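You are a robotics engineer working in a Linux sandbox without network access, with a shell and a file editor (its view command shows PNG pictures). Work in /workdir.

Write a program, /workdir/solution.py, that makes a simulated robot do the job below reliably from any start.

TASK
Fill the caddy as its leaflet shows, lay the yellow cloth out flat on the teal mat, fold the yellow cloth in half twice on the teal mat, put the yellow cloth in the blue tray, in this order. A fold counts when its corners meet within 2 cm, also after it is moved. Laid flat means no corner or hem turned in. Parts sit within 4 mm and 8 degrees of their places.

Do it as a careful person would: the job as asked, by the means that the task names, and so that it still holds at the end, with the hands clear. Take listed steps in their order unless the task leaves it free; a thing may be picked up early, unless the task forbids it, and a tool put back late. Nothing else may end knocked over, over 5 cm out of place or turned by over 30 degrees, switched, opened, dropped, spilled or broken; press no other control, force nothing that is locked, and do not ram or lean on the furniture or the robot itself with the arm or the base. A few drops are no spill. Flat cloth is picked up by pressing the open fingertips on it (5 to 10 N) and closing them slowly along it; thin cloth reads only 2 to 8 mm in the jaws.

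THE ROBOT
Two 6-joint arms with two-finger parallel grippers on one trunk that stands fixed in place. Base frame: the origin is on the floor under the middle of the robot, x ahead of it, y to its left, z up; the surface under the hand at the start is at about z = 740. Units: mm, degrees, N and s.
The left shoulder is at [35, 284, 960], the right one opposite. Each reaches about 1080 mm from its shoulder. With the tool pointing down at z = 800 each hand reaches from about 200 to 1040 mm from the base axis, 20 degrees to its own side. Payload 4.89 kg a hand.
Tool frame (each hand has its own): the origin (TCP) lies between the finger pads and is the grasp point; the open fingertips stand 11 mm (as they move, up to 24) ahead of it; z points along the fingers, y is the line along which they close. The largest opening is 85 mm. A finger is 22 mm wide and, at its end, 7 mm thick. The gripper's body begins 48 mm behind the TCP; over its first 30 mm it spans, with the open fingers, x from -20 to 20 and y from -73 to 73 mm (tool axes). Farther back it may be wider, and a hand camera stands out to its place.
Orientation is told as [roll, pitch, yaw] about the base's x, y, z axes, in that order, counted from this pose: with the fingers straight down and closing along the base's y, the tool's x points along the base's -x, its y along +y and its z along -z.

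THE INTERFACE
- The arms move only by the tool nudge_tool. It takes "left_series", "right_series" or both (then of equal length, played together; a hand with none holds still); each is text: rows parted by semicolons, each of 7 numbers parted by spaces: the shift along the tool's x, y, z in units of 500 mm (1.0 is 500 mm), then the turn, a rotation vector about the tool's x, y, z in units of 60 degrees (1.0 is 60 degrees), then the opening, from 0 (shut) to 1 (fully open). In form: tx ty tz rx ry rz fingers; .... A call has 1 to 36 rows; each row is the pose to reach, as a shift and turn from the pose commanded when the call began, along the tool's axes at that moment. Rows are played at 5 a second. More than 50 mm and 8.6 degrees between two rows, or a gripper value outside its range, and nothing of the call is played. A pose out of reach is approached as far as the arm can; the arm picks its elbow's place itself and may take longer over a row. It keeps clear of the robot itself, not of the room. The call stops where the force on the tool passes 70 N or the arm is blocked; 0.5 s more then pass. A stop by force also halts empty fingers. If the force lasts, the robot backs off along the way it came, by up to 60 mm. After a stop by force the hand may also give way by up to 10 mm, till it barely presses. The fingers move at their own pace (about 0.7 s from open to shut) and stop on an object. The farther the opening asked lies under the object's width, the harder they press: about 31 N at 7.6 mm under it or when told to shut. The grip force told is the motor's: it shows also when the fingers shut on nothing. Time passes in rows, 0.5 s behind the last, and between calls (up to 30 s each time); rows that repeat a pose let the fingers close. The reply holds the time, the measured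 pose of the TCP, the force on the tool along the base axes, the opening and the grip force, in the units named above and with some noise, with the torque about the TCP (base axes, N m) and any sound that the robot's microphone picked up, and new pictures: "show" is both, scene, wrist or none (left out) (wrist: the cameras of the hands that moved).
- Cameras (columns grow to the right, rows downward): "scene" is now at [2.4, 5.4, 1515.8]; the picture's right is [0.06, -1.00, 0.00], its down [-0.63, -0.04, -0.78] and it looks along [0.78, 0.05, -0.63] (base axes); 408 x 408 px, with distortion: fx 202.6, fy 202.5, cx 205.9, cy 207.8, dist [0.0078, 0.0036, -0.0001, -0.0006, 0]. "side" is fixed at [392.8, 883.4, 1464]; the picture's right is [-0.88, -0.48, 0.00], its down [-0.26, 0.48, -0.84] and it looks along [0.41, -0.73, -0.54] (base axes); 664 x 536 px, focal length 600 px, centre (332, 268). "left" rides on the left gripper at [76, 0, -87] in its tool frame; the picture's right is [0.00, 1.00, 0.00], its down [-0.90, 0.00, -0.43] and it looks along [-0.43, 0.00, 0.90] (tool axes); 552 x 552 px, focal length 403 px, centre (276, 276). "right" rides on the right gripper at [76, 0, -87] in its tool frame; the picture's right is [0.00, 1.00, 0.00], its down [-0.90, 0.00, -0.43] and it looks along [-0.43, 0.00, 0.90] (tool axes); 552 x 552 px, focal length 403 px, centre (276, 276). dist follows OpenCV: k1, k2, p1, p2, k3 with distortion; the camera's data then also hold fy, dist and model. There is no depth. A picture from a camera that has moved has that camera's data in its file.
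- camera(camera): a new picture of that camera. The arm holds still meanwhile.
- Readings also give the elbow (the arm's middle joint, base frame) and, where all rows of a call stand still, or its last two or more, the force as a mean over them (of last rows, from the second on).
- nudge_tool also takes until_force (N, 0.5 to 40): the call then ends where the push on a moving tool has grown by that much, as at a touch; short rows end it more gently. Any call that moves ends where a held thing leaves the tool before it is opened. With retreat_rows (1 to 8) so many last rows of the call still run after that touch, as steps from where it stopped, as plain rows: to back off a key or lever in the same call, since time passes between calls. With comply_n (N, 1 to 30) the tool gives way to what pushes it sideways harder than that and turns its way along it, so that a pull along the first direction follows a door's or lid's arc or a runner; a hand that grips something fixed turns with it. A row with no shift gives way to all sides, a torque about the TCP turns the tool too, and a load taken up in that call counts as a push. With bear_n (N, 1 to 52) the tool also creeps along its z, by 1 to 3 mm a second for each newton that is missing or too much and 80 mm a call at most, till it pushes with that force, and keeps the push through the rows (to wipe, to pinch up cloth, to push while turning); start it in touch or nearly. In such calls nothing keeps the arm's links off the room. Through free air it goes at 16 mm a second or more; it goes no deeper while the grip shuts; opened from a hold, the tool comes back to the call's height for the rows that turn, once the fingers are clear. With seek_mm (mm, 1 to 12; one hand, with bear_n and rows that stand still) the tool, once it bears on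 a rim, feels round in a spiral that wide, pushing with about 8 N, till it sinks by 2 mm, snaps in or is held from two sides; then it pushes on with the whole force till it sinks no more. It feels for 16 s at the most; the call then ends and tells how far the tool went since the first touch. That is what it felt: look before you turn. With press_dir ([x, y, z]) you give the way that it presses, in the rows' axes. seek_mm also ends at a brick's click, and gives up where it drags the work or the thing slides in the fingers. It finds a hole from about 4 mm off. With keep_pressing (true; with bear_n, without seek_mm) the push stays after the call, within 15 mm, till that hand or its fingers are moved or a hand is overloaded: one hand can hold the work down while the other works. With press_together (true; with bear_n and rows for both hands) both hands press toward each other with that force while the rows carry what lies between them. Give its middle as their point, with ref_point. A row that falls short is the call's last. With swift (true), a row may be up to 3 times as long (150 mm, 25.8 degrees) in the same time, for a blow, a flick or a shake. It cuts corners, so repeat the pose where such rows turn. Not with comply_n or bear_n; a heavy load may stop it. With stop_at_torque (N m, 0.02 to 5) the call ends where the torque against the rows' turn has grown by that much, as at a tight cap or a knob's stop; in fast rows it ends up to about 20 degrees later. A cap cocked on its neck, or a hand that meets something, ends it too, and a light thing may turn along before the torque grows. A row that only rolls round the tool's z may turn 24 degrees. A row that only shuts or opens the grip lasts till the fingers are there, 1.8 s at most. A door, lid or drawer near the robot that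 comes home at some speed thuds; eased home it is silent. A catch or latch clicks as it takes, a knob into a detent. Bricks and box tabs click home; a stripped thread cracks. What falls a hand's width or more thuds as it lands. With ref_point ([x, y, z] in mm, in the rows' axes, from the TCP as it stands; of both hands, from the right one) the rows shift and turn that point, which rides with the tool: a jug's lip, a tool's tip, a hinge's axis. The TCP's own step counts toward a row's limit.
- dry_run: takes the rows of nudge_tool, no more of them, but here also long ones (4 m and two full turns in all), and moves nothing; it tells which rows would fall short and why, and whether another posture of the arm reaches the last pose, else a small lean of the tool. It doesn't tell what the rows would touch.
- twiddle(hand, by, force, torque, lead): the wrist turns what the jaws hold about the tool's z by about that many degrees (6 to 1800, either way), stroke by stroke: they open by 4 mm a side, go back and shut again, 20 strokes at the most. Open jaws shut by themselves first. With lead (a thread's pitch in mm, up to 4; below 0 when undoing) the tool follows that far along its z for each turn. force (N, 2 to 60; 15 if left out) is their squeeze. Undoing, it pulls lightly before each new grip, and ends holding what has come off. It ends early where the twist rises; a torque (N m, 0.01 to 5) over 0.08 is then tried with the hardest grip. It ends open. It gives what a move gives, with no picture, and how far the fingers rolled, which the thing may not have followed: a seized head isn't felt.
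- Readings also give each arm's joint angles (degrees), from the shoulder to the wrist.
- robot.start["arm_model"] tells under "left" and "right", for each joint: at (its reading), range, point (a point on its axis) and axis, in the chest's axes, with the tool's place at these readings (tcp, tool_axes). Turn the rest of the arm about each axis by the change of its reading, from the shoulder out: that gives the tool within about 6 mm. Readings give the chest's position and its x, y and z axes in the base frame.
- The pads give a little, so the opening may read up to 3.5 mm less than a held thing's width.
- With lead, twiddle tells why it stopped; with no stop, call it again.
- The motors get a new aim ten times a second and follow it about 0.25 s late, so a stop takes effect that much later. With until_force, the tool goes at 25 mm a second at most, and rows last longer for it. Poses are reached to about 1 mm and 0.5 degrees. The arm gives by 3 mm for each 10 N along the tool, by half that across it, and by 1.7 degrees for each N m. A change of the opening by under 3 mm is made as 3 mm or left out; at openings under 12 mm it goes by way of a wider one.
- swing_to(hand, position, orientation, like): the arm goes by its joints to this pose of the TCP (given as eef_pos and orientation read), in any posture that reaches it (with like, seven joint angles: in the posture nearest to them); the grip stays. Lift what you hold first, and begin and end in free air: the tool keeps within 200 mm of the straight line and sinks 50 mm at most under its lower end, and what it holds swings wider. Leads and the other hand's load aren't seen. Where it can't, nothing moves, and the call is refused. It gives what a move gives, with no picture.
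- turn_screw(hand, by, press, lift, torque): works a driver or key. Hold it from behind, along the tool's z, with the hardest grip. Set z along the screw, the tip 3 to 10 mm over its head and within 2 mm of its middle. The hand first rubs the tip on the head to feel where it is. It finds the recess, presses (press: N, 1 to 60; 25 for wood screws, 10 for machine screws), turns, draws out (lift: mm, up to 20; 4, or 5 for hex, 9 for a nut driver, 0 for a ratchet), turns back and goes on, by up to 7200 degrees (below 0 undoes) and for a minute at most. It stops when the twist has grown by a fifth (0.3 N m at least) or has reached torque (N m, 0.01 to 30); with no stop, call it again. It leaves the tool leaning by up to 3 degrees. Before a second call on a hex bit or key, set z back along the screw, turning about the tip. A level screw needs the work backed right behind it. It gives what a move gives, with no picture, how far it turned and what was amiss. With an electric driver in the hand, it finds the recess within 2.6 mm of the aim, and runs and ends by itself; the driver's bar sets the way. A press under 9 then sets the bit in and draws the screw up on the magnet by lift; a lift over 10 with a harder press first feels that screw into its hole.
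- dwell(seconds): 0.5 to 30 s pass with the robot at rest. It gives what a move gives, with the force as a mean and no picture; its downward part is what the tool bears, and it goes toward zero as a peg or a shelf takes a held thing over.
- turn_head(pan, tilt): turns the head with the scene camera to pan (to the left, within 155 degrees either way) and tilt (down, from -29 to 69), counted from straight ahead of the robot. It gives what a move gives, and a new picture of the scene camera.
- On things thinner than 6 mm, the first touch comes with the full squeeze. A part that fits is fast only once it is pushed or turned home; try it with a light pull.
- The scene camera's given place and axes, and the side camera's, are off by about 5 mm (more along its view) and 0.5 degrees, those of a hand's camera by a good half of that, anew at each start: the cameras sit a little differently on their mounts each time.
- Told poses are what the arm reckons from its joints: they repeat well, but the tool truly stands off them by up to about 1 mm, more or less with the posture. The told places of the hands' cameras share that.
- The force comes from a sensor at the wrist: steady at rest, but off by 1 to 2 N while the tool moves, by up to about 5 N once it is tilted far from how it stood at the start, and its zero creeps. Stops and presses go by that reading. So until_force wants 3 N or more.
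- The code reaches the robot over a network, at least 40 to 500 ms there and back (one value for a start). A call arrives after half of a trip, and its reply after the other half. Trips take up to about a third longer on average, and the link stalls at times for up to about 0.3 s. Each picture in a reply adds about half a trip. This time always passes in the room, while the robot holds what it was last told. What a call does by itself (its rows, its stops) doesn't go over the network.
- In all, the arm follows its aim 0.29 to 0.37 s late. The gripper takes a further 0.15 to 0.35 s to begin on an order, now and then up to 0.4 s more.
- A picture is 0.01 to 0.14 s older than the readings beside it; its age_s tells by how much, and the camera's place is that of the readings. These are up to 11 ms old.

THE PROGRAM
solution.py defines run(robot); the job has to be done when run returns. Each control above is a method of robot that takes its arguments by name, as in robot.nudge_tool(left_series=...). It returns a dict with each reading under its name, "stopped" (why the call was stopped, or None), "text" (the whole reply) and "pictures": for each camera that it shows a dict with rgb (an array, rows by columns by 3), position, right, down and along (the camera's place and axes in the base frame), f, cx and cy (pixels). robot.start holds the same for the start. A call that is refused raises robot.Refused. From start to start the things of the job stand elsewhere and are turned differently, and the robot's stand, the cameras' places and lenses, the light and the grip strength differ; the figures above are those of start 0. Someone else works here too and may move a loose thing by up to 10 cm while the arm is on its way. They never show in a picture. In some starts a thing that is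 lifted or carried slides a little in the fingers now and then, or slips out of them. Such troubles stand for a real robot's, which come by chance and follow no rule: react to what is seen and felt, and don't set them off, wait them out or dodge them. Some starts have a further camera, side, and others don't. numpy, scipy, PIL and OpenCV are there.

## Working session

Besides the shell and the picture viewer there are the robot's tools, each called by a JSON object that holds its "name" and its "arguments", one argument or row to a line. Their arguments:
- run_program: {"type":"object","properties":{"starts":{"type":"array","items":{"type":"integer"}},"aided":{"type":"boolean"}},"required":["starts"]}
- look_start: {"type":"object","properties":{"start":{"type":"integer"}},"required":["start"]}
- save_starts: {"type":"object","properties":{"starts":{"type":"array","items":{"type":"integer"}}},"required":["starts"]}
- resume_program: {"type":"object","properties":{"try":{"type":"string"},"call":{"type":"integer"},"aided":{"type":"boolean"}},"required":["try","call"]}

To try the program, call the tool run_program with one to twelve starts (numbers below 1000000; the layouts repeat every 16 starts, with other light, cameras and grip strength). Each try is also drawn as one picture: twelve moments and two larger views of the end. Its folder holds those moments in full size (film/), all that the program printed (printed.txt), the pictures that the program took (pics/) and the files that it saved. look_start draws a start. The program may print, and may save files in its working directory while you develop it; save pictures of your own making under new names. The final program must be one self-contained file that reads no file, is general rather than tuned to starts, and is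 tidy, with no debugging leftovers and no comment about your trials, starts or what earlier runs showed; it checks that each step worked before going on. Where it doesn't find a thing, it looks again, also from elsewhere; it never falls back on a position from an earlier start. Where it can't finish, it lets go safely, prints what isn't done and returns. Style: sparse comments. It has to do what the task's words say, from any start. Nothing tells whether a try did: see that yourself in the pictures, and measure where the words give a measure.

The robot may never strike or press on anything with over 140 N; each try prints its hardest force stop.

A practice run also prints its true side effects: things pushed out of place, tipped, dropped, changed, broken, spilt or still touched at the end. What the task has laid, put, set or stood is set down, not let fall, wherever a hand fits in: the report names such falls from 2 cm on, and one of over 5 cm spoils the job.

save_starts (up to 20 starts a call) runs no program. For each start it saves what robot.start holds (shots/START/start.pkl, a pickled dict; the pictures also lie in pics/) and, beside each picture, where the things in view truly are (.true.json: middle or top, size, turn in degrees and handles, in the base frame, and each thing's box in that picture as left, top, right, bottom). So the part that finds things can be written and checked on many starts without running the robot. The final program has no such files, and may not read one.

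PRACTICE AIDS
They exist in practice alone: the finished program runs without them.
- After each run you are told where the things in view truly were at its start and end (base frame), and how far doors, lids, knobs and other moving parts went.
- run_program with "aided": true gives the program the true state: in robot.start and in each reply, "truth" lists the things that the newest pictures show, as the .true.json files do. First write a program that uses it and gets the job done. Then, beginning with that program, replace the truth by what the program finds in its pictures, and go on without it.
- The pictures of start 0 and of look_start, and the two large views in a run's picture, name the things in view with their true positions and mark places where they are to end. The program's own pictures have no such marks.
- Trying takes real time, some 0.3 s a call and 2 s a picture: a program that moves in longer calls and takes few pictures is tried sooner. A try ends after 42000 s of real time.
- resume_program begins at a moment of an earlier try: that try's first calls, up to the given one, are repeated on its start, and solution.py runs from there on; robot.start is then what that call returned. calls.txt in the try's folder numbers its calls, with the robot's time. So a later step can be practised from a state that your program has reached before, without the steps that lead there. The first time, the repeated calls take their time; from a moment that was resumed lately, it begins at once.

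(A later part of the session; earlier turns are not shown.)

```bash
cd /workdir; cat src/d_bench.py src/f_outline.py src/g_pinch.py
```

```text
# ---------------------------------------------------------------- the work bench

@functools.lru_cache(maxsize=None)
def hand_balls(gap):
    """Balls (x, y, z, radius) in tool axes that cover the hand and its camera."""
    points = np.vstack([(a + b) / 2 for block in gripper_blocks(gap)[:4]
                        for a, b in itertools.combinations_with_replacement(block, 2)])
    points = np.unique(np.rint(points), axis=0)
    return np.vstack([np.c_[points, np.zeros(len(points))], [0, 0, -95, 45], [0, 0, -160, 48],
                      [*(CAMERA + [5, 0, -15]), 32], [45, 0, -115, 22], [-50, 0, -125, 30]])


def eye_pose(target, distance, yaw, lean, above=6.0):
    """The tool pose whose camera sees the target at this distance, some degrees above the picture's middle."""
    axes = axes_of(pose_of((0, 0, 0), yaw, lean))
    along = axes @ turn([0, 1, 0], above - CAMERA_TILT) @ UP
    return pose_of(target - distance * along - axes @ CAMERA, yaw, lean)


class Bench:
    """What is known of the table, and how to get about over it."""

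    def __init__(self, robot):
        self.rig = Rig(robot)
        self.table = 740.0
        self.mat = self.caddy = self.block = self.tray = self.edge = None
        self.parts = [Part("mould", "purple")] + [Part(kind, colour) for kind in RINGS for colour in ("white", "pink")]
        self.holds = {}

    def on_mat(self, x, y, z=0.0):
        return placed([x, y, z], self.mat)

    def ground(self, xy):
        if self.caddy is not None and (np.abs(own_axes(xy, self.caddy)) < (115, 85)).all():
            return self.table + CADDY_FLOOR
        return self.table + MAT_HEIGHT * (np.abs(own_axes(xy, self.mat)).max() < MAT_SIDE / 2 + 12)

    def columns(self, skip=None):
        """What stands in the way, as upright cylinders (x, y, top, radius)."""
        found = [np.c_[placed(part.columns[:, :3], part.where), part.columns[:, 3]]
                 for part in self.parts if part.where is not None and part is not skip]
        if self.caddy is not None:
            rings = np.array([(side * x, y, z, r) for x, y, _, r, z in RINGS.values() for side in (-1, 1)])
            found.append(np.c_[placed(rings[:, :3], self.caddy), rings[:, 3]])
            found.append(np.c_[placed(sheet_of(170, 110, CADDY_FLOOR + 4, 4), self.caddy), np.full(16, 38)])
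        if self.block is not None:
            found.append(np.c_[placed([(x, 0, 35) for x in (-28, 0, 28)], self.block), np.full(3, 32)])
        if self.tray is not None:
            found.append(np.c_[placed(rectangle(212, 212, TRAY_RIM, 14), self.tray), np.full(56, 8)])
        return np.vstack(found + [[0, 0, 0, 0]])

    def clearance(self, poses, gap, skip=None, load=None):
        """The least room, at each pose, between the hand with its load and what stands on the table."""
        balls = hand_balls(round(gap))
        if load is not None:
            balls = np.vstack([balls, np.c_[load, np.zeros(len(load))]])
        columns, room = self.columns(skip), []
        for pose in poses:
            points = balls[:, :3] @ axes_of(pose).T + pose[:3]
            near = columns[(np.linalg.norm(columns[:, :2] - pose[:2], axis=1) < 260) | (columns[:, 3] == 0)]
            beside = np.linalg.norm(points[:, None, :2] - near[:, :2], axis=2) - near[:, 3]
            free = np.maximum(beside, points[:, None, 2] - near[:, 2]).min(1)
            if self.mat is not None:
                # The leaflet leans back behind the mat.
                ahead, aside = (own_axes(points, self.mat) - (MAT_SIDE / 2 + 45, -110)).T
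                free = np.minimum(free, np.maximum(0.9 * (0.45 * (points[:, 2] - self.table) - ahead), -aside))
            free = np.minimum(free, np.where(balls[:, 3] > 0, points[:, 2] - self.table, np.inf))
            room.append((free - balls[:, 3]).min())
        return np.array(room)

    def drawn_in(self, hand, pose, by):
        return shifted(pose, at(-by * unit(pose[:2] - self.rig.arms[hand].base[:2]), 0))

    def route(self, hand, goal, gap, skip=None, load=None):
        """The lowest of a few simple ways to the goal that stays in reach and clear of things."""
        arm = self.rig.arms[hand]
        start, goal = self.rig.pose(hand), arm.unwound(goal)
        need = min(14.0, self.clearance([start, goal], gap, skip, load).min() - 2)
        spare = min(4.0, arm.solve(start)[0] - 1)
        across = at(unit(spin(90)[:2, :2] @ (goal - start)[:2]), 0)
        lowest = min(start[2], goal[2])
        for z in [0.0, *np.arange(lowest + 20, max(lowest + 200, self.table + 300), 20)]:
            for inward, aside in ((0, 0), (60, 0), (0, 70), (0, -70), (130, 0), (220, 0)):
                ends = [at_height(p, max(p[2], z)) for p in (start, goal)]
                ends = [p if arm.reaches(p, spare=spare) else self.drawn_in(hand, p, 8 - arm.solve(p)[0]) for p in ends]
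                vias = [shifted(self.drawn_in(hand, ends[0] + share * (ends[1] - ends[0]), inward), aside * across)
                        for share in (0.25, 0.75) if inward or aside]
                path = [start, ends[0], *vias, ends[1], goal]
                path = [b for a, b in zip(path, path[1:]) if norm(b - a) > 1e-6] or [goal]
                steps = [p for a, b in zip([start] + path, path) for p in np.linspace(a, b, int(norm(b - a) / 12) + 2)]
                if arm.reaches(*steps, spare=spare) and all(
                        self.clearance([p], gap, skip, load)[0] >= need for p in steps):
                    return path
        raise Trouble(f"no free way for the {hand} hand")

    def travel(self, hand, goal, gap=None, **options):
        """Takes a hand to the goal. One that holds a part keeps its grip."""
        hold = self.holds.get(hand)
        gap = self.rig.gaps[hand] if gap is None or hold else gap
        path = self.route(hand, goal, max(gap, self.rig.gap(hand)), hold and hold.part, hold and hold.load())
        return self.rig.go(hand, *path, gap=gap, **options)

    def park(self, hand):
        """Takes a hand out of the other's way and out of the pictures."""
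        arm = self.rig.arms[hand]
        side = np.sign(arm.base[1])
        y = side * np.clip(side * self.mat[1] + 420, 380, 620)
        goal = pose_of((540, y, self.table + 280), arm.bearing((540, y)))
        if norm(self.rig.pose(hand)[:3] - goal[:3]) > 30:
            self.travel(hand, goal, WIDE)

    def look(self, hand, xy, distance=330.0, roll=0.0, lean=0.0):
        """A picture of a place on the table, from as nearly this side and distance as the arm allows."""
        arm = self.rig.arms[hand]
        target, yaw = at(xy, self.table + 15), arm.bearing(xy) + roll
        tilts = [lean + more * np.sign(np.cos(np.radians(roll))) for more in (0, 7, 14, 21)]
        poses = [eye_pose(target, distance, yaw, tilt) for tilt in tilts]
        poses = [at_height(pose, max(pose[2], self.table + 150 + 90 * (hand in self.holds))) for pose in poses]
        pose = next((p for p in poses if arm.reaches(p, spare=15)), poses[-1])
        while not arm.reaches(pose, spare=15) and norm(pose[:2] - arm.base[:2]) > 400:
            pose = self.drawn_in(hand, pose, 10)
        self.travel(hand, pose, WIDE, settle=2)
        return self.rig.view(hand)

    def spot(self, shape, views, xy, span, least, supported=0.55, allowed=None, z=None):
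        """Where the pictures show this shape within span of xy, or None."""
        best = (0.0, None)
        for view in views:
            for where, score in shape.candidates([view], at(xy, self.table if z is None else z), span, allowed):
                if score >= least:
                    where = shape.fit([view], where, reaches=(12, 7, 4, 2))
                    support, seen = shape.support(view, where)
                    if support > supported and seen > 0.45 and score * support * seen > best[0]:
                        best = (score * support * seen, where)
        return best[1]

    def search(self, name, finder, first, hands=HANDS):
        """Looks here and there over the table till the finder has its thing."""
        places = [(x, y) for y in (0, 220, 420, -220, -420, 620) for x in (-90, 90)]
        places = [self.on_mat(x, y)[:2] for x, y in places]
        for k, xy in enumerate([first, first] + sorted(places, key=lambda p: norm(p - first))):
            hand = max(hands, key=lambda h: 250 * (h == "left") - norm(xy - self.rig.arms[h].base[:2]))
            self.park(other(hand))
            found = finder(self.look(hand, xy, 340, roll=(0, 70, -40)[min(k, 2)]), xy)
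            if found is not None:
                return found
        raise Trouble(f"the {name} is nowhere to be seen")

    def find_mat(self):
        rig = self.rig
        views = [rig.view(name, picture) for name, picture in rig.robot.start["pictures"].items() if name != "side"]
        for pan in (0, 30, -30, None):
            where, score = next(MAT.candidates(views, np.array([800.0, 0.0, self.table]), 600))
            if score > 0.5:
                self.mat = stand(where, self.table, wrap(where[3], 90))
                return
            if pan is not None:
                views = [rig.view("scene", rig.robot.turn_head(pan=pan, tilt=42)["pictures"]["scene"])]
        raise Trouble("the teal mat is nowhere to be seen")

    def find_caddy(self, *hands):
        first = self.on_mat(50, 380)[:2] if self.caddy is None else self.caddy[:2]
        self.caddy = self.search("caddy", lambda view, xy: self.spot(CADDY, [view], xy, 200, 0.5, 0.4), first, hands or HANDS)

    def find_tray(self):
        first = self.on_mat(-90, -335)[:2] if self.tray is None else self.tray[:2]
        self.tray = self.search("blue tray", lambda view, xy: self.spot(TRAY, [view], xy, 200, 0.6), first, ["right"])

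    def find_edge(self, views):
        """How far the table's near edge lies from the mat's middle."""
        steps = -MAT_SIDE / 2 - np.arange(6.0, 200.0)
        grid = np.stack(np.meshgrid(steps, np.arange(-180.0, 180.0, 6.0), [0.0]), -1)[:, :, 0]
        found = []
        for view in views:
            pixels = view.project(placed(grid, self.mat))
            pale, seen = view.sample(view.colour("white"), pixels) > 0.5, view.sample(view.clear, pixels) > 0.9
            for row, shown in zip(pale, seen):
                k = np.argmin(row)
                if k > 5 and shown[:k + 8].all() and not row[k:k + 8].any() and own_axes(view.place, self.mat)[0] > steps[k] + 5:
                    found.append(steps[k] + 0.5)
        return float(np.median(found)) if len(found) >= 10 else None

    def survey(self):
        """Finds the fixtures and measures how the hands' cameras sit."""
        rig = self.rig
        self.find_mat()
        for _ in range(3):
            self.find_caddy()
            views = [self.look("left", self.caddy[:2], *how)
                     for how in ((225, 0, 0), (250, -75, -10), (270, -150, -20), (260, 110, -15))]
            mount, caddy = CADDY.calibrate(views, self.caddy, 1.0)
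            if min(CADDY.support(view, caddy)[0] for view in views) > 0.8:
                break
        else:
            raise Trouble("the pictures of the caddy do not agree")
        rig.mounts["left"], self.caddy, self.table = mount, caddy, caddy[2]
        self.park("left")
        self.mat[2] = self.table
        views = [self.look("right", self.on_mat(x, y)[:2], *how) for x, y, *how in
                 ((-20, -20, 400, 0, 0), (-110, -110, 230, -100, -15), (-20, -40, 380, 150, -20), (-100, -110, 240, 60, -15))]
        self.mat = MAT.fit(views[:1], self.mat, reaches=(30, 14, 7, 3))
        rig.mounts["right"], mat = MAT.calibrate(views, self.mat, 0.1)
        self.mat = stand(mat, self.table, mat[3])
        self.edge = self.find_edge(views)
        if self.edge is None:
            self.edge = self.search("table's edge", lambda view, _: self.find_edge([view]), self.on_mat(-MAT_SIDE / 2, 0)[:2])
        self.find_tray()
        return views


def other(hand):
    return HANDS[1 - HANDS.index(hand)]


# ---------------------------------------------------------------- seeing the cloth

CLOTH_SIDE = 290.0


class Corner:
    """A corner of an anticlockwise outline, with the straight edges that leave it forward and backward."""

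    def __init__(self, points, k):
        self.edges, self.runs, middles = [], [], []
        for way in (1, -1):
            line = points[(k + way * np.arange(5, 150)) % len(points)]
            middle = line[:35].mean(0)
            edge = np.linalg.svd(line[:35] - middle)[2][0]
            edge *= np.sign(edge @ (line[34] - line[0]))
            astray = np.abs((line - middle) @ left_of(edge)) > 3 + 0.1 * np.arange(len(line))
            self.edges.append(edge), middles.append(middle), self.runs.append(5 + np.argmax(np.r_[astray, True]))
        self.angle = (heading(self.edges[1]) - heading(self.edges[0])) % 360
        self.out = heading(-self.edges[0] - self.edges[1])
        along = np.linalg.lstsq(np.c_[self.edges[0], -self.edges[1]], middles[1] - middles[0], rcond=None)[0]
        meeting = middles[0] + along[0] * self.edges[0]
        self.blunt = float(np.linalg.norm(points - meeting, axis=1).min())
        self.tip = meeting if self.blunt < 6 else points[k]
        # How much it looks like one of the cloth's own corners, lying flat.
        self.merit = (ramp(abs(self.angle - 86), 48, 10) * ramp(self.blunt, 14, 3)
                      * (0.3 + 0.7 * ramp(min(self.runs), 20, 70)))


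class Outline:
    """The cloth's outline on the table, from one or more pictures."""

    def __init__(self, bench, views, thickness=1.0):
        origin = bench.mat[:2] - (260, 700)
        ground = origin + np.stack(np.meshgrid(np.arange(640.0), np.arange(1040.0)), -1)
        places = np.dstack([ground, np.full(ground.shape[:2], bench.table + MAT_HEIGHT + thickness)])
        own = own_axes(ground, bench.mat)
        on_mat = np.abs(own).max(-1) < MAT_SIDE / 2 - 6
        cloth, seen = own[..., 0] > bench.edge + 3, np.zeros_like(on_mat)
        for view in views:
            pixels = view.project(places)
            yellow, teal, black = (view.sample(view.colour(name), pixels) for name in ("yellow", "teal", "black"))
            open_mat, hidden = (cv2.dilate(m, np.ones((7, 7))) > 0.5 for m in (np.maximum(yellow, teal), black))
            known = (view.sample(view.clear, pixels) > 0.9) & np.where(on_mat, open_mat, ~hidden | (yellow > 0.5))
            cloth &= (yellow > 0.5) | ~known
            seen |= known
        mask = cv2.morphologyEx((cloth & seen).astype(np.uint8), cv2.MORPH_OPEN, np.ones((2, 2)))
        contours = cv2.findContours(mask, cv2.RETR_EXTERNAL, cv2.CHAIN_APPROX_NONE)[0]
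        self.share = max(map(cv2.contourArea, contours), default=0.0) / CLOTH_SIDE ** 2
        self.corners, self.found = [], self.share > 0.03
        if not self.found:
            return
        contour = max(contours, key=cv2.contourArea)
        contour = contour[::int(np.sign(cv2.contourArea(contour, True))), 0].astype(float)
        contour = ndimage.gaussian_filter1d(contour, 1.5, axis=0, mode="wrap")
        lengths = np.r_[0, np.cumsum(np.linalg.norm(np.diff(contour, axis=0), axis=1))]
        cells = np.column_stack([np.interp(np.arange(lengths[-1]), lengths, c) for c in contour.T])
        self.points = cells + origin - 0.5
        inside = cv2.drawContours(0 * mask, [cells.astype(np.int32)], 0, 1, -1)
        self.origin, self.depths = origin, cv2.distanceTransform(inside, cv2.DIST_L2, 5)
        self.middle = origin + np.argwhere(inside)[:, ::-1].mean(0)
        self.cut = ndimage.minimum_filter(seen, 7)[tuple(cells[:, ::-1].astype(int).T)] == 0
        self.whole = self.cut.sum() < 8
        ahead, back = (np.roll(self.points, k, 0) - self.points for k in (-16, 16))
        angles = np.degrees(np.arctan2(back[:, 1], back[:, 0]) - np.arctan2(ahead[:, 1], ahead[:, 0])) % 360
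        peaks = (angles == ndimage.minimum_filter1d(angles, 31, mode="wrap")) & (angles < 140)
        peaks &= ~ndimage.maximum_filter1d(self.cut, 45, mode="wrap")
        self.corners = [Corner(self.points, k) for k in np.flatnonzero(peaks)]

    def depth(self, xy):
        """How far these places lie inside the outline."""
        return ndimage.map_coordinates(self.depths, (xy - self.origin).T[::-1], order=0).T

    def corner_near(self, xy, within):
        near = [corner for corner in self.corners if norm(corner.tip - xy) < within]
        return max(near, key=lambda corner: corner.merit - 0.01 * norm(corner.tip - xy), default=None)

    def box(self):
        """The tightest rectangle's corners: near left, near right, far right, far left."""
        box = cv2.boxPoints(cv2.minAreaRect(self.points.astype(np.float32))).astype(float)
        return np.array(sorted(box, key=lambda p: (heading(p - box.mean(0)) - 90) % 360))

    def quad(self):
        """The four corners in the order of box, each the outline's point that reaches farthest that way."""
        found = []
        for xy in self.box():
            corner = self.corner_near(xy, 30)
            found.append(corner.tip if corner else self.points[np.argmin(np.linalg.norm(self.points - xy, axis=1))])
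        return np.array(found)

    def flat(self, lenience=0):
        corners = [self.corner_near(xy, 30) for xy in self.box()]
        return (self.share > 0.95 - 0.01 * lenience and sides_of(self.quad()).min() > CLOTH_SIDE - 14 - 3 * lenience
                and all(c and c.blunt < 5 + lenience and abs(c.angle - 90) < 22 + 3 * lenience for c in corners))


def sides_of(quad):
    return np.linalg.norm(quad - np.roll(quad, -1, 0), axis=1)

# ---------------------------------------------------------------- pinching and carrying cloth

class Pinch:
    """A pinch on lying cloth, which shuts at place. Unless it is even, only the finger toward out moves."""

    def __init__(self, place, out, z, gap=44.0, even=False):
        self.place, self.out, self.z, self.gap, self.even = np.array(place[:2], float), out, z, gap, even
        self.yaw, self.lean, self.bank = out + 90, 0.0, 0.0

    def but(self, **changes):
        changed = copy.copy(self)
        vars(changed).update(changes)
        return changed

    def pose(self, gap, above=0.0):
        """The tool pose with the fingertips, opened by gap, this far above the cloth. A bank points them away from out."""
        axes = turn(at(toward(self.out + 90), 0), self.bank) @ axes_of(pose_of((0, 0, 0), self.yaw, self.lean))
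        tips = at(self.place + toward(self.out) * gap / 2 * (not self.even),
                  self.z + above + 11 * abs(np.sin(np.radians(self.lean))))
        pose = pose_with(tips - tip_ahead(gap) * axes[:, 2], axes)
        pose[3] = self.yaw + wrap(pose[3] - self.yaw)
        return pose


def aimed(pinches, middle, out):
    """The same pinches, moved and turned together to this middle and direction."""
    before = np.mean([pinch.place for pinch in pinches.values()], 0)
    by = wrap(out - next(iter(pinches.values())).out)
    return {hand: pinch.but(place=middle[:2] + spin(by)[:2, :2] @ (pinch.place - before), out=out, yaw=pinch.yaw + by)
            for hand, pinch in pinches.items()}


class Fingers:
    """Takes up cloth that lies flat, carries it, and puts it down flat."""

    GIVE = 0.3

    def __init__(self, bench):
        self.bench, self.rig = bench, bench.rig
        self.zero = {}

    # -- planning

    def orient(self, hand, pinch, end=None):
        """Gives the pinch the best side for the camera and the best lean, also for the (place, out) of its end."""
        arm, best = self.rig.arms[hand], (np.inf, pinch.yaw, 0.0)
        for lean in (0, 8, -8, 16, -16, 24, -24, 31, -31, 37, -37, 42, -42):
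            for side in (90, -90) if abs(lean) / 7 < best[0] else ():
                tried = [pinch.but(place=place, out=out, yaw=out + side, lean=lean)
                         for place, out in [(pinch.place, pinch.out)] + [end] * bool(end)]
                poses = [p.pose(gap, above) for p in tried for gap, above in ((p.gap, 0), (0, 12))]
                if arm.reaches(*poses, spare=9):
                    room = self.bench.clearance(poses[::2], pinch.gap).min()
                    inward = max(0.0, toward(pinch.out + side)[1] * np.sign(arm.base[1]))
                    cost = abs(lean) / 7 + abs(arm.solve(poses[0])[1]) / 120 + max(0, 24 - room) / 3 + 1.5 * inward
                    if room > 6 and cost < best[0]:
                        best = (cost, pinch.out + side, lean)
        cost, pinch.yaw, pinch.lean = best
        return cost

    def in_reach(self, hand, pose):
        """The pose, tipped outward about the shut fingertips as far as the arm needs."""
        arm, tips = self.rig.arms[hand], backed(pose, -tip_ahead(0))[:3]
        for tilt in range(0, 63, 3):
            axes = turn(at(toward(arm.bearing(tips) - 90), 0), tilt) @ axes_of(pose)
            tipped = backed(pose_with(tips, axes), tip_ahead(0))
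            if arm.solve(tipped)[0] >= 12 or axes[2, 2] > -0.55:
                break
        return tipped

    def hover(self, pinches, back):
        """Brings each hand over its pinch, and returns what their cameras see."""
        for hand in sorted(pinches, reverse=True):
            pose = backed(pinches[hand].pose(pinches[hand].gap), back)
            while self.rig.arms[hand].solve(pose)[0] < 12:
                pose = self.bench.drawn_in(hand, pose, 8)
            self.check(self.bench.travel(hand, pose, WIDE, settle=2))
        return {hand: self.rig.view(hand) for hand in pinches}

    # -- on the table

    @staticmethod
    def check(stopped):
        if stopped:
            raise Setback(stopped)

    def wrench(self, hand):
        return np.r_[self.rig.force(hand), self.rig.reply[hand + "_ft_torque"]]

    def load(self, hand, pinch, gap):
        """The push on the fingertips, and its torque toward the outer finger."""
        force, torque = np.split(self.wrench(hand) - self.zero[hand], 2)
        torque = torque - np.cross(axes_of(self.rig.pose(hand))[:, 2] * tip_ahead(gap) / 1000, force)
        return force[2], torque @ at(toward(pinch.out - 90), 0)

    def shift(self, paths, rest=2):
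        """Plays rows as steps from each hand's first pose, so that a hand under load keeps its push."""
        rows = {}
        for hand, path in paths.items():
            here, first = self.rig.pose(hand), path[0][0]
            own = [(pose_with(here[:3] + p[:3] - first[:3], axes_of(p) @ axes_of(first).T @ axes_of(here)), g)
                   for p, g in path[1:]]
            rows[hand] = [(self.rig.arms[hand].unwound(p), g) for p, g in own + own[-1:] * rest]
        self.rig.play(rows)

    def touch(self, pinches, gaps, clear=9.0):
        """Brings the fingertips down till they touch, and notes that height in each pinch."""
        rig = self.rig
        ways = {h: [self.in_reach(h, p.pose(gaps[h], clear + 25))] * bool(gaps[h]) + [p.pose(gaps[h], clear)]
                for h, p in pinches.items()}
        self.check(rig.move(ways, step=18, gaps=gaps, settle=3))
        for hand, pinch in pinches.items():
            if norm((rig.pose(hand) - pinch.pose(gaps[hand], clear))[:3]) > 6:
                raise Setback(f"the {hand} hand does not get to the cloth")
            self.zero[hand] = self.wrench(hand)
        for hand, pinch in pinches.items():
            rig.go(hand, pinch.pose(gaps[hand], -8), step=4, until_force=3)
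            pinch.z += (rig.pose(hand) - pinch.pose(gaps[hand]))[2]

    def press(self, pinches, gaps, force, level=True):
        """Presses with this force, and banks each hand till both its fingers bear."""
        for _ in range(5):
            paths = {}
            for hand, pinch in pinches.items():
                push, torque = self.load(hand, pinch, gaps[hand])
                uneven = level and push > 0.5 * force and abs(torque) > 0.3 * push * gaps[hand] / 2000
                note("press", hand, round(push, 1), round(torque, 3), round(pinch.bank, 2), round(pinch.z, 1))
                if uneven or abs(push - force) > 0.22 * force:
                    before = pinch.pose(gaps[hand])
                    pinch.bank -= uneven * np.clip(torque, -0.3, 0.3)
                    deeper = self.GIVE * (force - push) + 1.3 * (push < 2)
                    paths[hand] = [(before, gaps[hand]), (pinch.pose(gaps[hand], -deeper), gaps[hand])]
            if not paths:
                return
            self.shift(paths)

    def slide(self, pinches, start, end, pace=4.4):
        """Moves the outer fingers along the cloth, from one opening to another."""
        count = int(max(abs(end[h] - start[h]) for h in pinches) / pace) + 1
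        paths = {}
        for hand, pinch in pinches.items():
            gaps = np.linspace(start[hand], end[hand], count + 1)
            paths[hand] = [(pinch.pose(a), b) for a, b in zip(np.r_[gaps[0], gaps], np.r_[gaps, gaps[-1]])]
        self.shift(paths)

    def take(self, pinches, clear=9.0, force=9.0):
        """Pinches the cloth up; tells whether each of the hands holds it."""
        gaps = {h: p.gap for h, p in pinches.items()}
        self.touch(pinches, gaps, clear)
        self.press(pinches, gaps, force)
        self.slide(pinches, gaps, dict.fromkeys(pinches, 0.0))
        note("closed", [(self.rig.gap(h), self.load(h, p, 0)[0]) for h, p in pinches.items()])
        self.shift({h: [(p.pose(0, z), 0) for z in (0, 1, 2, 3, 3.5)] for h, p in pinches.items()})
        note("@@taken", [(h, p.place, p.out, p.yaw, p.lean, p.z, self.rig.gap(h)) for h, p in pinches.items()])
        return all(map(self.holds, pinches))

    def holds(self, hand):
        return self.rig.gaps[hand] == 0 and self.rig.gap(hand) > 1.1

    def put(self, pinches, force=11.0):
        """Sets the shut fingers down and opens them along the cloth, which draws the pinch flat again."""
        shut, half = dict.fromkeys(pinches, 0.0), dict.fromkeys(pinches, 22.0)
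        self.touch(pinches, shut)
        self.press(pinches, shut, force, level=False)
        self.slide(pinches, shut, half)
        self.press(pinches, half, force)
        self.slide(pinches, half, {h: p.gap for h, p in pinches.items()})
        self.rise(*pinches)

    def rise(self, *hands):
        self.rig.move({h: [self.in_reach(h, shifted(self.rig.pose(h), z * UP)) for z in (15, 70)] for h in hands}, step=18)

    def let_go(self, *hands):
        """Opens a little and draws the fingers out along their length."""
        rig = self.rig
        rig.grip({h: rig.gap(h) + 16 for h in hands}, rows=1)
        rig.move({h: [backed(rig.pose(h), 35)] for h in hands}, step=10, settle=0)
        self.rise(*hands)

    # -- in the air

    def sweep(self, pinches, *stations, step=16, settle=2):
        """Carries the cloth through stations: how far toward out from the pinches, how high, and how banked."""
        self.check(self.rig.move({
            hand: [self.in_reach(hand, pinch.but(place=pinch.place + along * toward(pinch.out), bank=bank).pose(0, above))
                   for along, above, bank in stations] for hand, pinch in pinches.items()}, step=step, settle=settle))
        note("@@swept", stations[-1], [(self.rig.gap(h), self.rig.pose(h)) for h in pinches])
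        if not all(map(self.holds, pinches)):
            raise Setback("the cloth has slipped from the fingers")

    def stretch(self, pinches, station, most):
        """Parts the hands, to this distance at the most; tells whether the hem between them came taut."""
        left, right = pinches["left"], pinches["right"]
        apart = unit(left.place - right.place)

        def pull():
            return (self.rig.force("right") - self.rig.force("left"))[:2] @ apart / 2

        def part(by):
            left.place, right.place = left.place + by / 2 * apart, right.place - by / 2 * apart
            self.sweep(pinches, station, settle=3)

        slack = pull()
        while pull() - slack < 0.8:
            room = most - norm(left.place - right.place)
            note("stretch", round(most - room), round(pull() - slack, 2))
            if room < 3:
                return False
            part(min(room, 9))
        note("taut", norm(left.place - right.place), pull() - slack)
        part(-4)
        return True
```

```bash
cd /workdir; cat src/h_cloth.py src/i_run.py dev/f_common.py dev/f_all.py dev/build.sh
```

```text
# ---------------------------------------------------------------- spreading, folding and putting away the cloth

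class Spreader:
    """Lays the cloth out flat on the mat, from however it lies."""

    GAP, FLAP, INSET = 44.0, 11.0, 24.0

    def __init__(self, bench):
        self.bench, self.rig, self.fingers = bench, bench.rig, Fingers(bench)
        self.aside = -np.clip(0.15 * bench.mat[1], -30, 30)
        self.top = bench.table + MAT_HEIGHT + 1
        self.xy = bench.on_mat(140, -320)[:2]
        self.drags = self.misses = 0

    def place(self, x, y=0.0):
        """A place on the mat, counted from the middle of the work, where both arms reach well."""
        return self.bench.on_mat(x, self.aside + y)[:2]

    def see(self, thickness=1.0):
        """The cloth's whole outline, seen from two sides or more."""
        bench, arm, views = self.bench, self.rig.arms["right"], []

        def sighted(view, _):
            outline = Outline(bench, [view], thickness)
            return outline.middle if outline.found else None

        bench.park("left")
        for yaw in (0, 90, -50, 140, 30):
            views.append(bench.look("right", self.xy, 410, roll=yaw - arm.bearing(self.xy)))
            outline = Outline(bench, views, thickness)
            if not outline.found:
                self.xy, views = bench.search("yellow cloth", sighted, self.xy), []
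                bench.park("left")
            elif outline.whole and len(views) > 1:
                break
            else:
                self.xy = outline.middle if outline.whole else (outline.middle + outline.points[outline.cut].mean(0)) / 2
        if not outline.found:
            raise Setback("the cloth is out of sight")
        self.xy = outline.middle
        note("@see", len(views), round(outline.share, 2), outline.quad().round(), [(c.tip.round(), round(c.angle), round(c.blunt), round(c.merit, 2)) for c in outline.corners], show=outline)
        return outline

    def run(self):
        """Returns the outline of the flat cloth."""
        lays = 0
        for _ in range(16):
            outline = self.see()
            on_mat = np.abs(own_axes(outline.points, self.bench.mat)).max() < MAT_SIDE / 2 + 4
            if on_mat and outline.flat(lenience=lays // 2):
                return outline
            try:
                corners = self.best_hem(outline)
                if corners is not None:
                    lays += 1
                    self.lay_by_hem(*corners)
                else:
                    self.open_out(outline)
            except Setback as setback:
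                note("@@SETBACK", setback)
                self.set_down()
        raise Trouble("the cloth will not lie flat")

    def set_down(self):
        """Lays on the mat whatever the hands still hold, and frees them."""
        rig, fingers = self.rig, self.fingers
        for hand in HANDS:
            if not fingers.holds(hand) or rig.pose(hand)[2] < self.top + 50:
                fingers.let_go(hand)
                self.bench.park(hand)
        holding = [hand for hand in HANDS if fingers.holds(hand)]
        if holding:
            span = min(100.0, norm(rig.pose("left")[:2] - rig.pose("right")[:2]) / 2)
            pinches = {h: Pinch(self.place(-20, span * np.sign(rig.arms[h].base[1])), 180, self.top) for h in holding}
            ways = {h: [fingers.in_reach(h, p.but(yaw=rig.pose(h)[3]).pose(0, z))
                        for z in (rig.pose(h)[2] - self.top, 12)] for h, p in pinches.items()}
            rig.move(ways, step=18)
            fingers.let_go(*holding)
            self.xy = self.place(-20)

    # -- from a heap

    def corner_pinch(self, hand, outline, corner):
        """The best pinch near this corner that has both fingers on the cloth, with its cost."""
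        steps = np.arange(-70.0, 71.0, 2.0)
        spots = corner.tip + np.stack(np.meshgrid(steps, steps), -1).reshape(-1, 2)
        best = (np.inf, None)
        for out in corner.out + np.arange(-60, 61, 15):
            ahead, aside = toward(out), toward(out + 90)
            feet = [a * ahead + b * aside for a in (7, -self.GAP - 7) for b in (-11, 11)]
            good = spots[np.min([outline.depth(spots + foot) for foot in feet], 0) > 4]
            if len(good):
                off = np.linalg.norm(good - self.GAP / 2 * ahead - corner.tip, axis=1)
                pinch = Pinch(good[np.argmin(off)] - self.GAP * ahead, out, self.top, self.GAP)
                if off.min() < 75 and off.min() / 8 < best[0]:
                    best = min(best, (self.fingers.orient(hand, pinch) + off.min() / 8, pinch), key=lambda pair: pair[0])
        return best

    def best_corner(self, hand, outline, corners):
        """The most promising of these corners with its pinch, or None if this hand can take none."""
        rated = [(*self.corner_pinch(hand, outline, corner), corner) for corner in corners if corner.merit > 0.2]
        note("corners", hand, [(c.tip.round(), round(c.merit, 2), round(cost, 1), p and p.lean) for cost, p, c in rated])
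        cost, pinch, corner = min(rated, key=lambda r: r[0] - 14 * r[2].merit, default=(np.inf, None, None))
        return (corner, pinch) if np.isfinite(cost) else None

    def take_corner(self, hand, corner, pinch):
        """Looks at the corner from close by and takes it; returns the pinch, or None if that fails."""
        outline = Outline(self.bench, self.fingers.hover({hand: pinch}, 150).values())
        corner = outline.corner_near(corner.tip, 22)
        note("@hover", corner and (corner.tip, corner.merit), show=outline)
        cost, pinch = self.corner_pinch(hand, outline, corner) if corner else (np.inf, None)
        if not np.isfinite(cost):
            return None
        if self.fingers.take({hand: pinch}, clear=14):
            return pinch
        self.fingers.let_go(hand)
        return None

    def take_anywhere(self, outline):
        """Pinches the cloth where an arm reaches it best; returns the hand and the pinch."""
        spots = outline.origin + np.argwhere(outline.depths > min(36, outline.depths.max() - 4))[:, ::-1]
        rated = []
        for hand, arm in self.rig.arms.items():
            xy = spots[np.argmin(np.linalg.norm(spots - arm.base[:2], axis=1))]
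            pinch = Pinch(xy, arm.bearing(xy) + 90, self.top, 60.0, even=True)
            rated.append((self.fingers.orient(hand, pinch) + 3 * (hand == "left"), hand, pinch))
        cost, hand, pinch = min(rated)
        if not np.isfinite(cost):
            raise Trouble("the cloth is out of reach")
        self.bench.park(other(hand))
        self.fingers.hover({hand: pinch}, 150)
        if not self.fingers.take({hand: pinch}, clear=50):
            raise Setback("the fingers shut on nothing")
        return hand, pinch

    def drag(self, hand, pinch):
        """Hangs the cloth from this pinch and trails it over the mat, which brings other corners out."""
        bench, arm = self.bench, self.rig.arms[hand]
        side = np.sign(arm.base[1])
        start = min(160.0, 230 + side * bench.mat[1])
        self.drags += 1
        end = Pinch(bench.on_mat(-105, side * (350 - start)), bench.mat[3] + 90 * side, self.top)
        end.yaw = -side * (10, 100, 55, -25)[self.drags % 4]
        away = unit(self.place(-60) - pinch.place)
        self.fingers.sweep({hand: pinch.but(out=heading(away))}, (5, 40, 0), (40, 200, 0), (70, 400, 0), step=24, settle=0)
        self.fingers.sweep({hand: end}, (-350, 400, 25), (-350, 372, 25), step=26, settle=3)
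        self.fingers.sweep({hand: end}, (0, 70, 30), step=20)
        self.xy = end.place - 170 * toward(end.out)
        return end

    def open_out(self, outline):
        """Gets two neighbouring corners into the hands and lays the cloth out roughly by them."""
        bench, fingers = self.bench, self.fingers
        first = self.best_corner("right", outline, outline.corners)
        if first is None or self.misses > 1:
            self.misses = 0
            hand, held = self.take_anywhere(outline)
            fingers.sweep({hand: self.drag(hand, held)}, (15, 10, 20))
            fingers.let_go(hand)
            return
        held = self.take_corner("right", *first)
        self.misses = 0 if held else self.misses + 1
        if held is None:
            return
        for _ in range(3):
            held = self.drag("right", held)
            xy = held.place - 235 * toward(held.out)
            views = [bench.look("left", xy, 320, roll=yaw - self.rig.arms["left"].bearing(xy)) for yaw in (-30, -100)]
            outline = Outline(bench, views)
            note("@dragged", held.place, [(c.tip.round(), round(norm(c.tip - held.place)), round(c.angle), round(c.blunt), round(c.merit, 2)) for c in outline.corners], show=outline)
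            second = self.best_corner("left", outline, [c for c in outline.corners if 180 < norm(c.tip - held.place) < 280])
            second = second and self.take_corner("left", *second)
            if second:
                self.lay_roughly(held, second)
                return
            bench.park("left")
        fingers.sweep({"right": held}, (15, 10, 20))
        fingers.let_go("right")

    def lay_roughly(self, right, left):
        """Hangs the cloth between the hands and trails it away from the robot."""
        fingers, ahead = self.fingers, self.bench.mat[3]
        out, span = heading(left.place - right.place) - 90, min(norm(left.place - right.place) - 15, 190)
        middle = (left.place + right.place) / 2
        pinches = {h: p.but(place=middle + s * span / 2 * toward(out + 90), out=out, lean=0.0, z=self.top)
                   for h, p, s in (("left", left, 1), ("right", right, -1))}
        fingers.sweep({"left": left}, (-10, 60, 0), settle=0)
        fingers.sweep(pinches, (0, 150, 0), step=20, settle=0)
        pinches = aimed(pinches, self.place(70), ahead)
        for pinch, side in zip(pinches.values(), (-1, 1)):
            pinch.yaw = ahead + side * np.clip(wrap(side * (pinch.yaw - ahead) - 60) + 60, -10, 130)
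        fingers.sweep(pinches, (-270, 290, 0), step=22, settle=4)
        fingers.stretch(pinches, (-270, 290, 0), 280)
        fingers.sweep(pinches, (-270, 272, 0), (-200, 209, 0), (-55, 64, -8), (0, 7, -8), step=18)
        self.rig.grip(dict.fromkeys(HANDS, 56), rows=1)
        fingers.rise(*HANDS)
        self.xy = self.place(-30)

    # -- from nearly flat

    def hem_pinches(self, left, right, near):
        """Pinches across the hem between these corners, where they are to end, and what they cost."""
        along = unit(left - right)
        out, ahead = heading(along) + (90 if near else -90), self.bench.mat[3] + 180 * near
        pinches = {hand: Pinch(tip - (self.GAP + self.FLAP) * toward(out) - side * self.INSET * along, out, self.top, self.GAP)
                   for hand, tip, side in zip(HANDS, (left, right), (1, -1))}
        end = self.place(-120 if near else 62)
        ends = aimed(pinches, end, ahead)
        cost = sum(self.fingers.orient(h, p, (ends[h].place, ahead)) for h, p in pinches.items())
        return pinches, end, cost + (np.inf if abs(wrap(out - ahead)) > 50 else 0)

    def best_hem(self, outline):
        """The corners of the near or the far hem, whichever are the better to lay the cloth by."""
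        best = (np.inf, None)
        for a, b in itertools.permutations(outline.corners if outline.share > 0.55 else (), 2):
            span, inside = norm(a.tip - b.tip), (outline.middle - a.tip) @ left_of(unit(b.tip - a.tip))
            if a.tip[1] > b.tip[1] and 200 < span < 310 and abs(inside) > 75 and min(a.merit, b.merit) > 0.25:
                cost = self.hem_pinches(a.tip, b.tip, inside > 0)[2] / 12 - a.merit - b.merit + (CLOTH_SIDE - span) / 40
                note("hem", a.tip, b.tip, round(cost, 2))
                best = min(best, (cost, (a.tip, b.tip, inside > 0)), key=lambda pair: pair[0])
        return best[1]

    def lay_by_hem(self, left, right, near):
        """Hangs the cloth by two corners and lays it down from the other hem on."""
        fingers = self.fingers
        views = fingers.hover(self.hem_pinches(left, right, near)[0], 140)
        corners = [Outline(self.bench, [views[hand]]).corner_near(tip, 20) for hand, tip in zip(HANDS, (left, right))]
        note("@hover", [c and (c.tip, c.merit) for c in corners])
        if not all(corners):
            raise Setback("the cloth is not where it was")
        pinches, end, cost = self.hem_pinches(corners[0].tip, corners[1].tip, near)
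        if not np.isfinite(cost) or not fingers.take(pinches, clear=12):
            raise Setback("the corners were not taken")
        fingers.sweep(pinches, (-20, 30, 0), settle=0)
        pinches = {h: p.but(z=self.top) for h, p in aimed(pinches, end, self.bench.mat[3] + 180 * near).items()}
        hang = CLOTH_SIDE - self.GAP - self.FLAP - 3
        fingers.sweep(pinches, (-70, 90, 0), (-150, 200, 8), (-170, hang + 45, 12), step=25, settle=4)
        fingers.stretch(pinches, (-170, hang + 45, 12), CLOTH_SIDE - 2 * self.INSET)
        fingers.sweep(pinches, (-262, hang + 45, 22), (-265, hang + 14, 22), step=25, settle=4)
        fingers.sweep(pinches, (-210, hang - 20, 12), (-100, 110, -10), (0, 14, -28), settle=1)
        fingers.sweep(pinches, (0, 6, -28), (0, 4, 0), step=4, settle=1)
        fingers.put(pinches)
        self.xy = self.place(-30)


class Folder:
    """Folds the flat cloth by lifting it along each crease, and puts it in the tray."""

    def __init__(self, bench):
        self.bench, self.rig, self.spreader = bench, bench.rig, Spreader(bench)
        self.fingers, self.top = self.spreader.fingers, self.spreader.top

    def run(self):
        for _ in range(4):
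            flat = self.spreader.run()
            try:
                self.put_away(self.fold_again(self.fold(flat)))
                return
            except Setback as setback:
                note("@@SETBACK", setback)
                self.spreader.set_down()
        raise Trouble("the cloth is not folded and in the tray")

    def folded(self, thickness, length, width):
        """The outline, if it is an oblong of about this size."""
        outline = self.spreader.see(thickness)
        sides = sides_of(outline.box())[:2]
        note("@folded", sides, outline.share * CLOTH_SIDE ** 2 / sides.prod())
        if np.abs(sides - (length, width)).max() > 25:
            raise Setback("the fold is not even")
        return outline

    def crease_pinches(self, quad):
        left, right = (quad[0] + quad[3]) / 2, (quad[1] + quad[2]) / 2
        along = unit(left - right)
        pinches = {hand: Pinch(xy - side * 24 * along, heading(along) + 90, self.top, even=True)
                   for hand, xy, side in zip(HANDS, (left, right), (1, -1))}
        if not all(np.isfinite(self.fingers.orient(h, p)) for h, p in pinches.items()):
            raise Setback("the crease is out of reach")
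        return pinches

    def fold(self, outline):
        fingers, quad = self.fingers, outline.quad()
        views = fingers.hover(self.crease_pinches(quad), 190)
        for hand, own in (("left", (0, 3)), ("right", (1, 2))):
            outline = Outline(self.bench, [views[hand]])
            for k in own:
                corner = outline.corner_near(quad[k], 12)
                if corner is None:
                    raise Setback("the cloth is not where it was")
                quad[k] = corner.tip
        note("@FLAT", quad)
        pinches = self.crease_pinches(quad)
        if not fingers.take(pinches):
            raise Setback("the crease was not taken")
        hang = (CLOTH_SIDE - 44) / 2
        fingers.sweep(pinches, (0, 60, 0), (0, hang + 45, 0))
        pinches = aimed(pinches, self.spreader.place(-140), self.bench.mat[3] + 180)
        fingers.sweep(pinches, (-215, hang + 45, 15), (-215, hang + 18, 15), (-115, hang - 22, 25), (0, 8, 45))
        fingers.let_go(*HANDS)
        self.spreader.xy = self.spreader.place(-80)
        return self.folded(3, CLOTH_SIDE, CLOTH_SIDE / 2)

    def fold_again(self, outline):
        bench, fingers = self.bench, self.fingers

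        def across(box):
            pinch = Pinch(box.mean(0), heading(box[1] + box[2] - box[0] - box[3]), self.top + 2, 60.0, even=True)
            fingers.orient("right", pinch)
            return {"right": pinch}

        seen = Outline(bench, fingers.hover(across(outline.box()), 200).values(), 3)
        if not seen.found or norm(seen.middle - outline.middle) > 12:
            raise Setback("the cloth is not where it was")
        note("@centre", outline.box().mean(0), seen.box().mean(0), seen.middle, seen.whole)
        pinches = across(seen.box() if seen.whole else outline.box())
        if not fingers.take(pinches):
            raise Setback("the crease was not taken")
        hang = (CLOTH_SIDE - 60) / 2
        fingers.sweep(pinches, (0, 60, 0), (0, hang + 55, 0))
        end = bench.on_mat(-95, -70 - 0.3 * max(bench.mat[1], 0))
        pinches = aimed(pinches, end, bench.mat[3] - 90)
        fingers.sweep(pinches, (-225, hang + 55, 15), (-225, hang + 28, 15), (-115, hang - 15, 25), (0, 9, 45))
        fingers.let_go("right")
        self.spreader.xy = end[:2] + 45 * toward(bench.mat[3] + 90)
        return self.folded(6, CLOTH_SIDE / 2, CLOTH_SIDE / 2)

    def slide_to_edge(self, outline):
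        """Slides the cloth till a strip of it stands over the table's edge; returns where it crosses the edge."""
        bench, rig, fingers = self.bench, self.rig, self.fingers
        depth = np.ptp(own_axes(outline.points, bench.mat)[:, 0])
        for _ in range(4):
            own = own_axes(outline.points, bench.mat)
            near, y = own[:, 0].max() - depth, (own[:, 1].min() + own[:, 1].max()) / 2
            note("@slide", near - bench.edge, y)
            if near < bench.edge - 19:
                return bench.on_mat(bench.edge, y)[:2]
            pinch = Pinch(bench.on_mat(max(near + 38, bench.edge + 16), y), bench.mat[3] - 90, self.top + 5, 72.0, even=True)
            fingers.orient("right", pinch)
            seen = Outline(bench, fingers.hover({"right": pinch}, 170).values(), 6)
            if seen.found and norm(seen.middle - outline.middle) < 10:
                fingers.touch({"right": pinch}, {"right": pinch.gap})
                fingers.press({"right": pinch}, {"right": pinch.gap}, 5)
                here = rig.pose("right")
                rig.go("right", here, shifted(here, at((bench.edge - 27 - near) * toward(bench.mat[3]), 0)), step=6, bear_n=5)
                fingers.rise("right")
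                seen = Outline(bench, [bench.look("right", bench.on_mat(bench.edge + 70, y), 300)], 6)
            outline = seen if seen.found else self.spreader.see(6)
        raise Setback("the cloth does not slide")

    def put_away(self, outline):
        """Takes all the layers by their faces at the table's edge, and lays them in the tray."""
        bench, rig, fingers = self.bench, self.rig, self.fingers
        ahead = bench.mat[3]
        pinch = Pinch(self.slide_to_edge(outline) - 9 * toward(ahead), ahead + 180, bench.table + 2, 36.0, even=True)
        pinch.yaw = ahead + 90
        grip = pinch.but(bank=62).pose(0)
        fingers.check(rig.go("right", shifted(backed(grip, 70), 70 * UP), backed(grip, 50), gap=pinch.gap, settle=2))
        fingers.check(rig.go("right", grip, step=8, settle=2, until_force=8))
        rig.grip({"right": 0}, rows=6)
        rig.grip({"right": 0}, rows=2)
        note("@@gripped", rig.gap("right"))
        hang = CLOTH_SIDE / 2 - 20
        fingers.sweep({"right": pinch}, (-14, 30, 55), (-69, 110, 30), (-99, hang + 60, 10))
        for _ in range(4):
            out = ahead + 180 + wrap(bench.tray[3] - ahead, 90)
            pinches = aimed({"right": pinch.but(z=bench.table + TRAY_FLOOR)}, bench.tray[:2] + 45 * toward(out), out)
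            fingers.sweep(pinches, (-150, hang + 70, 10), step=26, settle=3)
            if self.tray_stands():
                break
        fingers.sweep(pinches, (-195, hang + 60, 15), (-170, hang + 22, 15), (-95, hang - 20, 20), (0, 10, 38))
        fingers.let_go("right")
        self.spreader.xy = bench.tray[:2]
        outline = self.folded(9, CLOTH_SIDE / 2, CLOTH_SIDE / 2)
        if np.abs(own_axes(outline.points, bench.tray)).max() > TRAY_SIDE / 2 + 4:
            raise Setback("the cloth is not in the tray")

    def tray_stands(self):
        """Looks past the hanging cloth at the tray, notes where it is, and tells whether it has stayed."""
        bench, view = self.bench, self.rig.view("right")
        view.clear *= cv2.dilate(view.colour("yellow"), np.ones((13, 13))) < 0.3
        was = bench.tray
        fits = [TRAY.fit([view], where, reaches=(14, 7, 4, 2))
                for where, _ in TRAY.candidates([view], was[:3], 130)]
        best = max(fits, key=lambda where: np.prod(TRAY.support(view, where)))
        note("@tray", best - was, TRAY.support(view, best))
        if TRAY.support(view, best)[0] > 0.6:
            bench.tray = best
        return norm(bench.tray[:2] - was[:2]) < 8


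def run(robot):
    bench = Bench(robot)
    Filler(bench).run(bench.survey())
    Folder(bench).run()
    bench.park("right")

# ---- development only
import json as _json, traceback as _tb, time as _time, pickle as _pk, re as _re
_LOG = open("log.txt", "w")
_STATE = {"n": 0, "truth": None, "clock": 0, "robot": None, "side": False}
_T0 = _time.time()
np.set_printoptions(suppress=True, linewidth=400, precision=1)
def true(name):
    return next((t for t in _STATE["truth"] or [] if t["name"] == name), None)
def cloth_truth():
    t = true("yellow cloth")
    if not t: return "?"
    c = np.array(t["own_corners"]); d = lambda i, j: round(norm(c[i] - c[j]))
    return f"T {c.astype(int).tolist()} o={t['lies_open']} d={d(0, 1)},{d(1, 2)},{d(2, 3)},{d(3, 0)},{d(0, 2)},{d(1, 3)}"
def note(*a, show=None):
    tag = str(a[0]); extra = ""
    if tag.startswith("@@") and _STATE["side"] and _STATE["aided"]:
        _STATE["robot"].camera(camera="side"); extra = cloth_truth()
    elif tag.startswith("@") and not tag.startswith("@@"): extra = cloth_truth()
    line = " ".join(map(str, a))
    line = _re.sub(r"np\.float\d+|array|np\.int\d+", "", line); line = _re.sub(r"(\d\.\d\d)\d+", r"\1", line); line = _re.sub(r"(\d)\.(?=[\] ,])", r"\1", line); line = _re.sub(r" +", " ", line).replace("([", "[").replace("])", "]").replace("[ ", "[")
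    print(f"[{_STATE['n']} {_STATE['clock']:.0f}s {_time.time()-_T0:.0f}r]", line, "|", extra, file=_LOG, flush=True)
    if show is not None and show.found:
        m = show.middle; g = np.arange(-230, 230.)
        X, Y = np.meshgrid(m[0] - g, m[1] - g, indexing="ij")
        v = show._views[-1]; im = v.sample(v.rgb, v.project(np.dstack([X, Y, np.full(X.shape, 743.)]))).clip(0, 255).astype(np.uint8)
        px = lambda p: (int(m[1] - p[1] + 230), int(m[0] - p[0] + 230))
        for p, c in zip(show.points[::3], show.cut[::3]): cv2.circle(im, px(p), 0, (255, 0, 255) if c else (0, 0, 0))
        for c in show.corners: cv2.circle(im, px(c.tip), 7, (255, 0, 0), 1); cv2.putText(im, f"{c.merit:.1f}", px(c.tip + (0, -9)), 0, .5, (255, 0, 0), 1)
        t = true("yellow cloth")
        for k, c in enumerate(t["own_corners"] if t else []): cv2.drawMarker(im, px(c), (0, 0, 255), cv2.MARKER_CROSS, 8); cv2.putText(im, str(k), px(np.array(c[:2]) + (0, 18)), 0, .5, (0, 0, 255), 1)
        cv2.imwrite(f"o_{_STATE['n']:04d}.jpg", im[..., ::-1], [cv2.IMWRITE_JPEG_QUALITY, 90])
_init = Outline.__init__
def _keep(self, bench, views, *a):
    self._views = list(views); _init(self, bench, self._views, *a)
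Outline.__init__ = _keep
class Spy:
    def __init__(s, r):
        s._r = r; s.start = r.start; s.Refused = r.Refused; s._t = open("truth.jsonl", "w")
        _STATE.update(truth=r.start.get("truth"), robot=s, side="side" in r.start["pictures"], aided="truth" in r.start)
    def __getattr__(s, name):
        def call(**k):
            r = getattr(s._r, name)(**k); _STATE["n"] += 1
            _STATE["clock"] = r.get("clock", _STATE["clock"])
            rec = {"n": _STATE["n"], "name": name, "opts": {a: b for a, b in k.items() if "series" not in a}, "stopped": r.get("stopped")}
            rec.update({a: b for a, b in r.items() if a.startswith(HANDS) and "joint" not in a and "elbow" not in a})
            if r.get("pictures"):
                rec["cam"] = {c: np.array(p["position"]).tolist() for c, p in r["pictures"].items()}
                if r.get("truth"): _STATE["truth"] = rec["truth"] = r["truth"]
            rec["say"] = [l for l in r.get("text", "").split("\n") if not l.startswith(("left_", "right_", "chest", "head", "clock", "left joints", "right joints", "taken"))]
            print(_json.dumps(rec, default=float), file=s._t, flush=True)
            return r
        return call
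def save_state(bench):
    first = bench.rig.robot.start
    _pk.dump({"start": {k: first[k] for k in ("arm_model", "chest position")}, "gains": bench.rig.gains, "mounts": bench.rig.mounts, "side": _STATE["side"],
              **{k: getattr(bench, k) for k in ("table", "mat", "caddy", "block", "tray", "edge")}}, open("state.pkl", "wb"))
def resumed(robot, folder, gaps=None):
    """A bench as it stood after the caddy was filled in that run."""
    s = _pk.load(open(f"/workdir/runs/{folder}/state.pkl", "rb"))
    robot.start.setdefault("pictures", {})
    spy = Spy(robot); spy.start = {**robot.start, **s["start"], "pictures": {}}
    bench = Bench(spy); _STATE.update(side=s["side"], aided=True)
    for k in ("table", "mat", "caddy", "block", "tray", "edge"): setattr(bench, k, s[k])
    bench.rig.gains, bench.rig.mounts = s["gains"], s["mounts"]
    for p in bench.parts:
        w = placed(p.seat, bench.caddy); p.where, p.seated = stand(w, w[2], bench.caddy[3]), True
    for h in HANDS:
        if bench.rig.gap(h) < 13: bench.rig.gaps[h] = 0.0
    save_state(bench)
    return bench
def run(robot):
    try:
        bench = Bench(Spy(robot))
        views = bench.survey()
        note(bench.rig.mounts, bench.mat, bench.caddy, bench.tray, bench.edge)
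        Filler(bench).run(views)
        save_state(bench); note("FILLED")
        Folder(bench).run()
        bench.park("right")
        note("DONE")
    except Exception:
        note(_tb.format_exc()); print(_tb.format_exc()[-200:])
#!/bin/bash
# build.sh [footer]  : joins src/*.py and an optional development footer into solution.py
cd /workdir; cat src/[a-z]_*.py $@ > solution.py; python3 -m py_compile solution.py && wc -l solution.py
```

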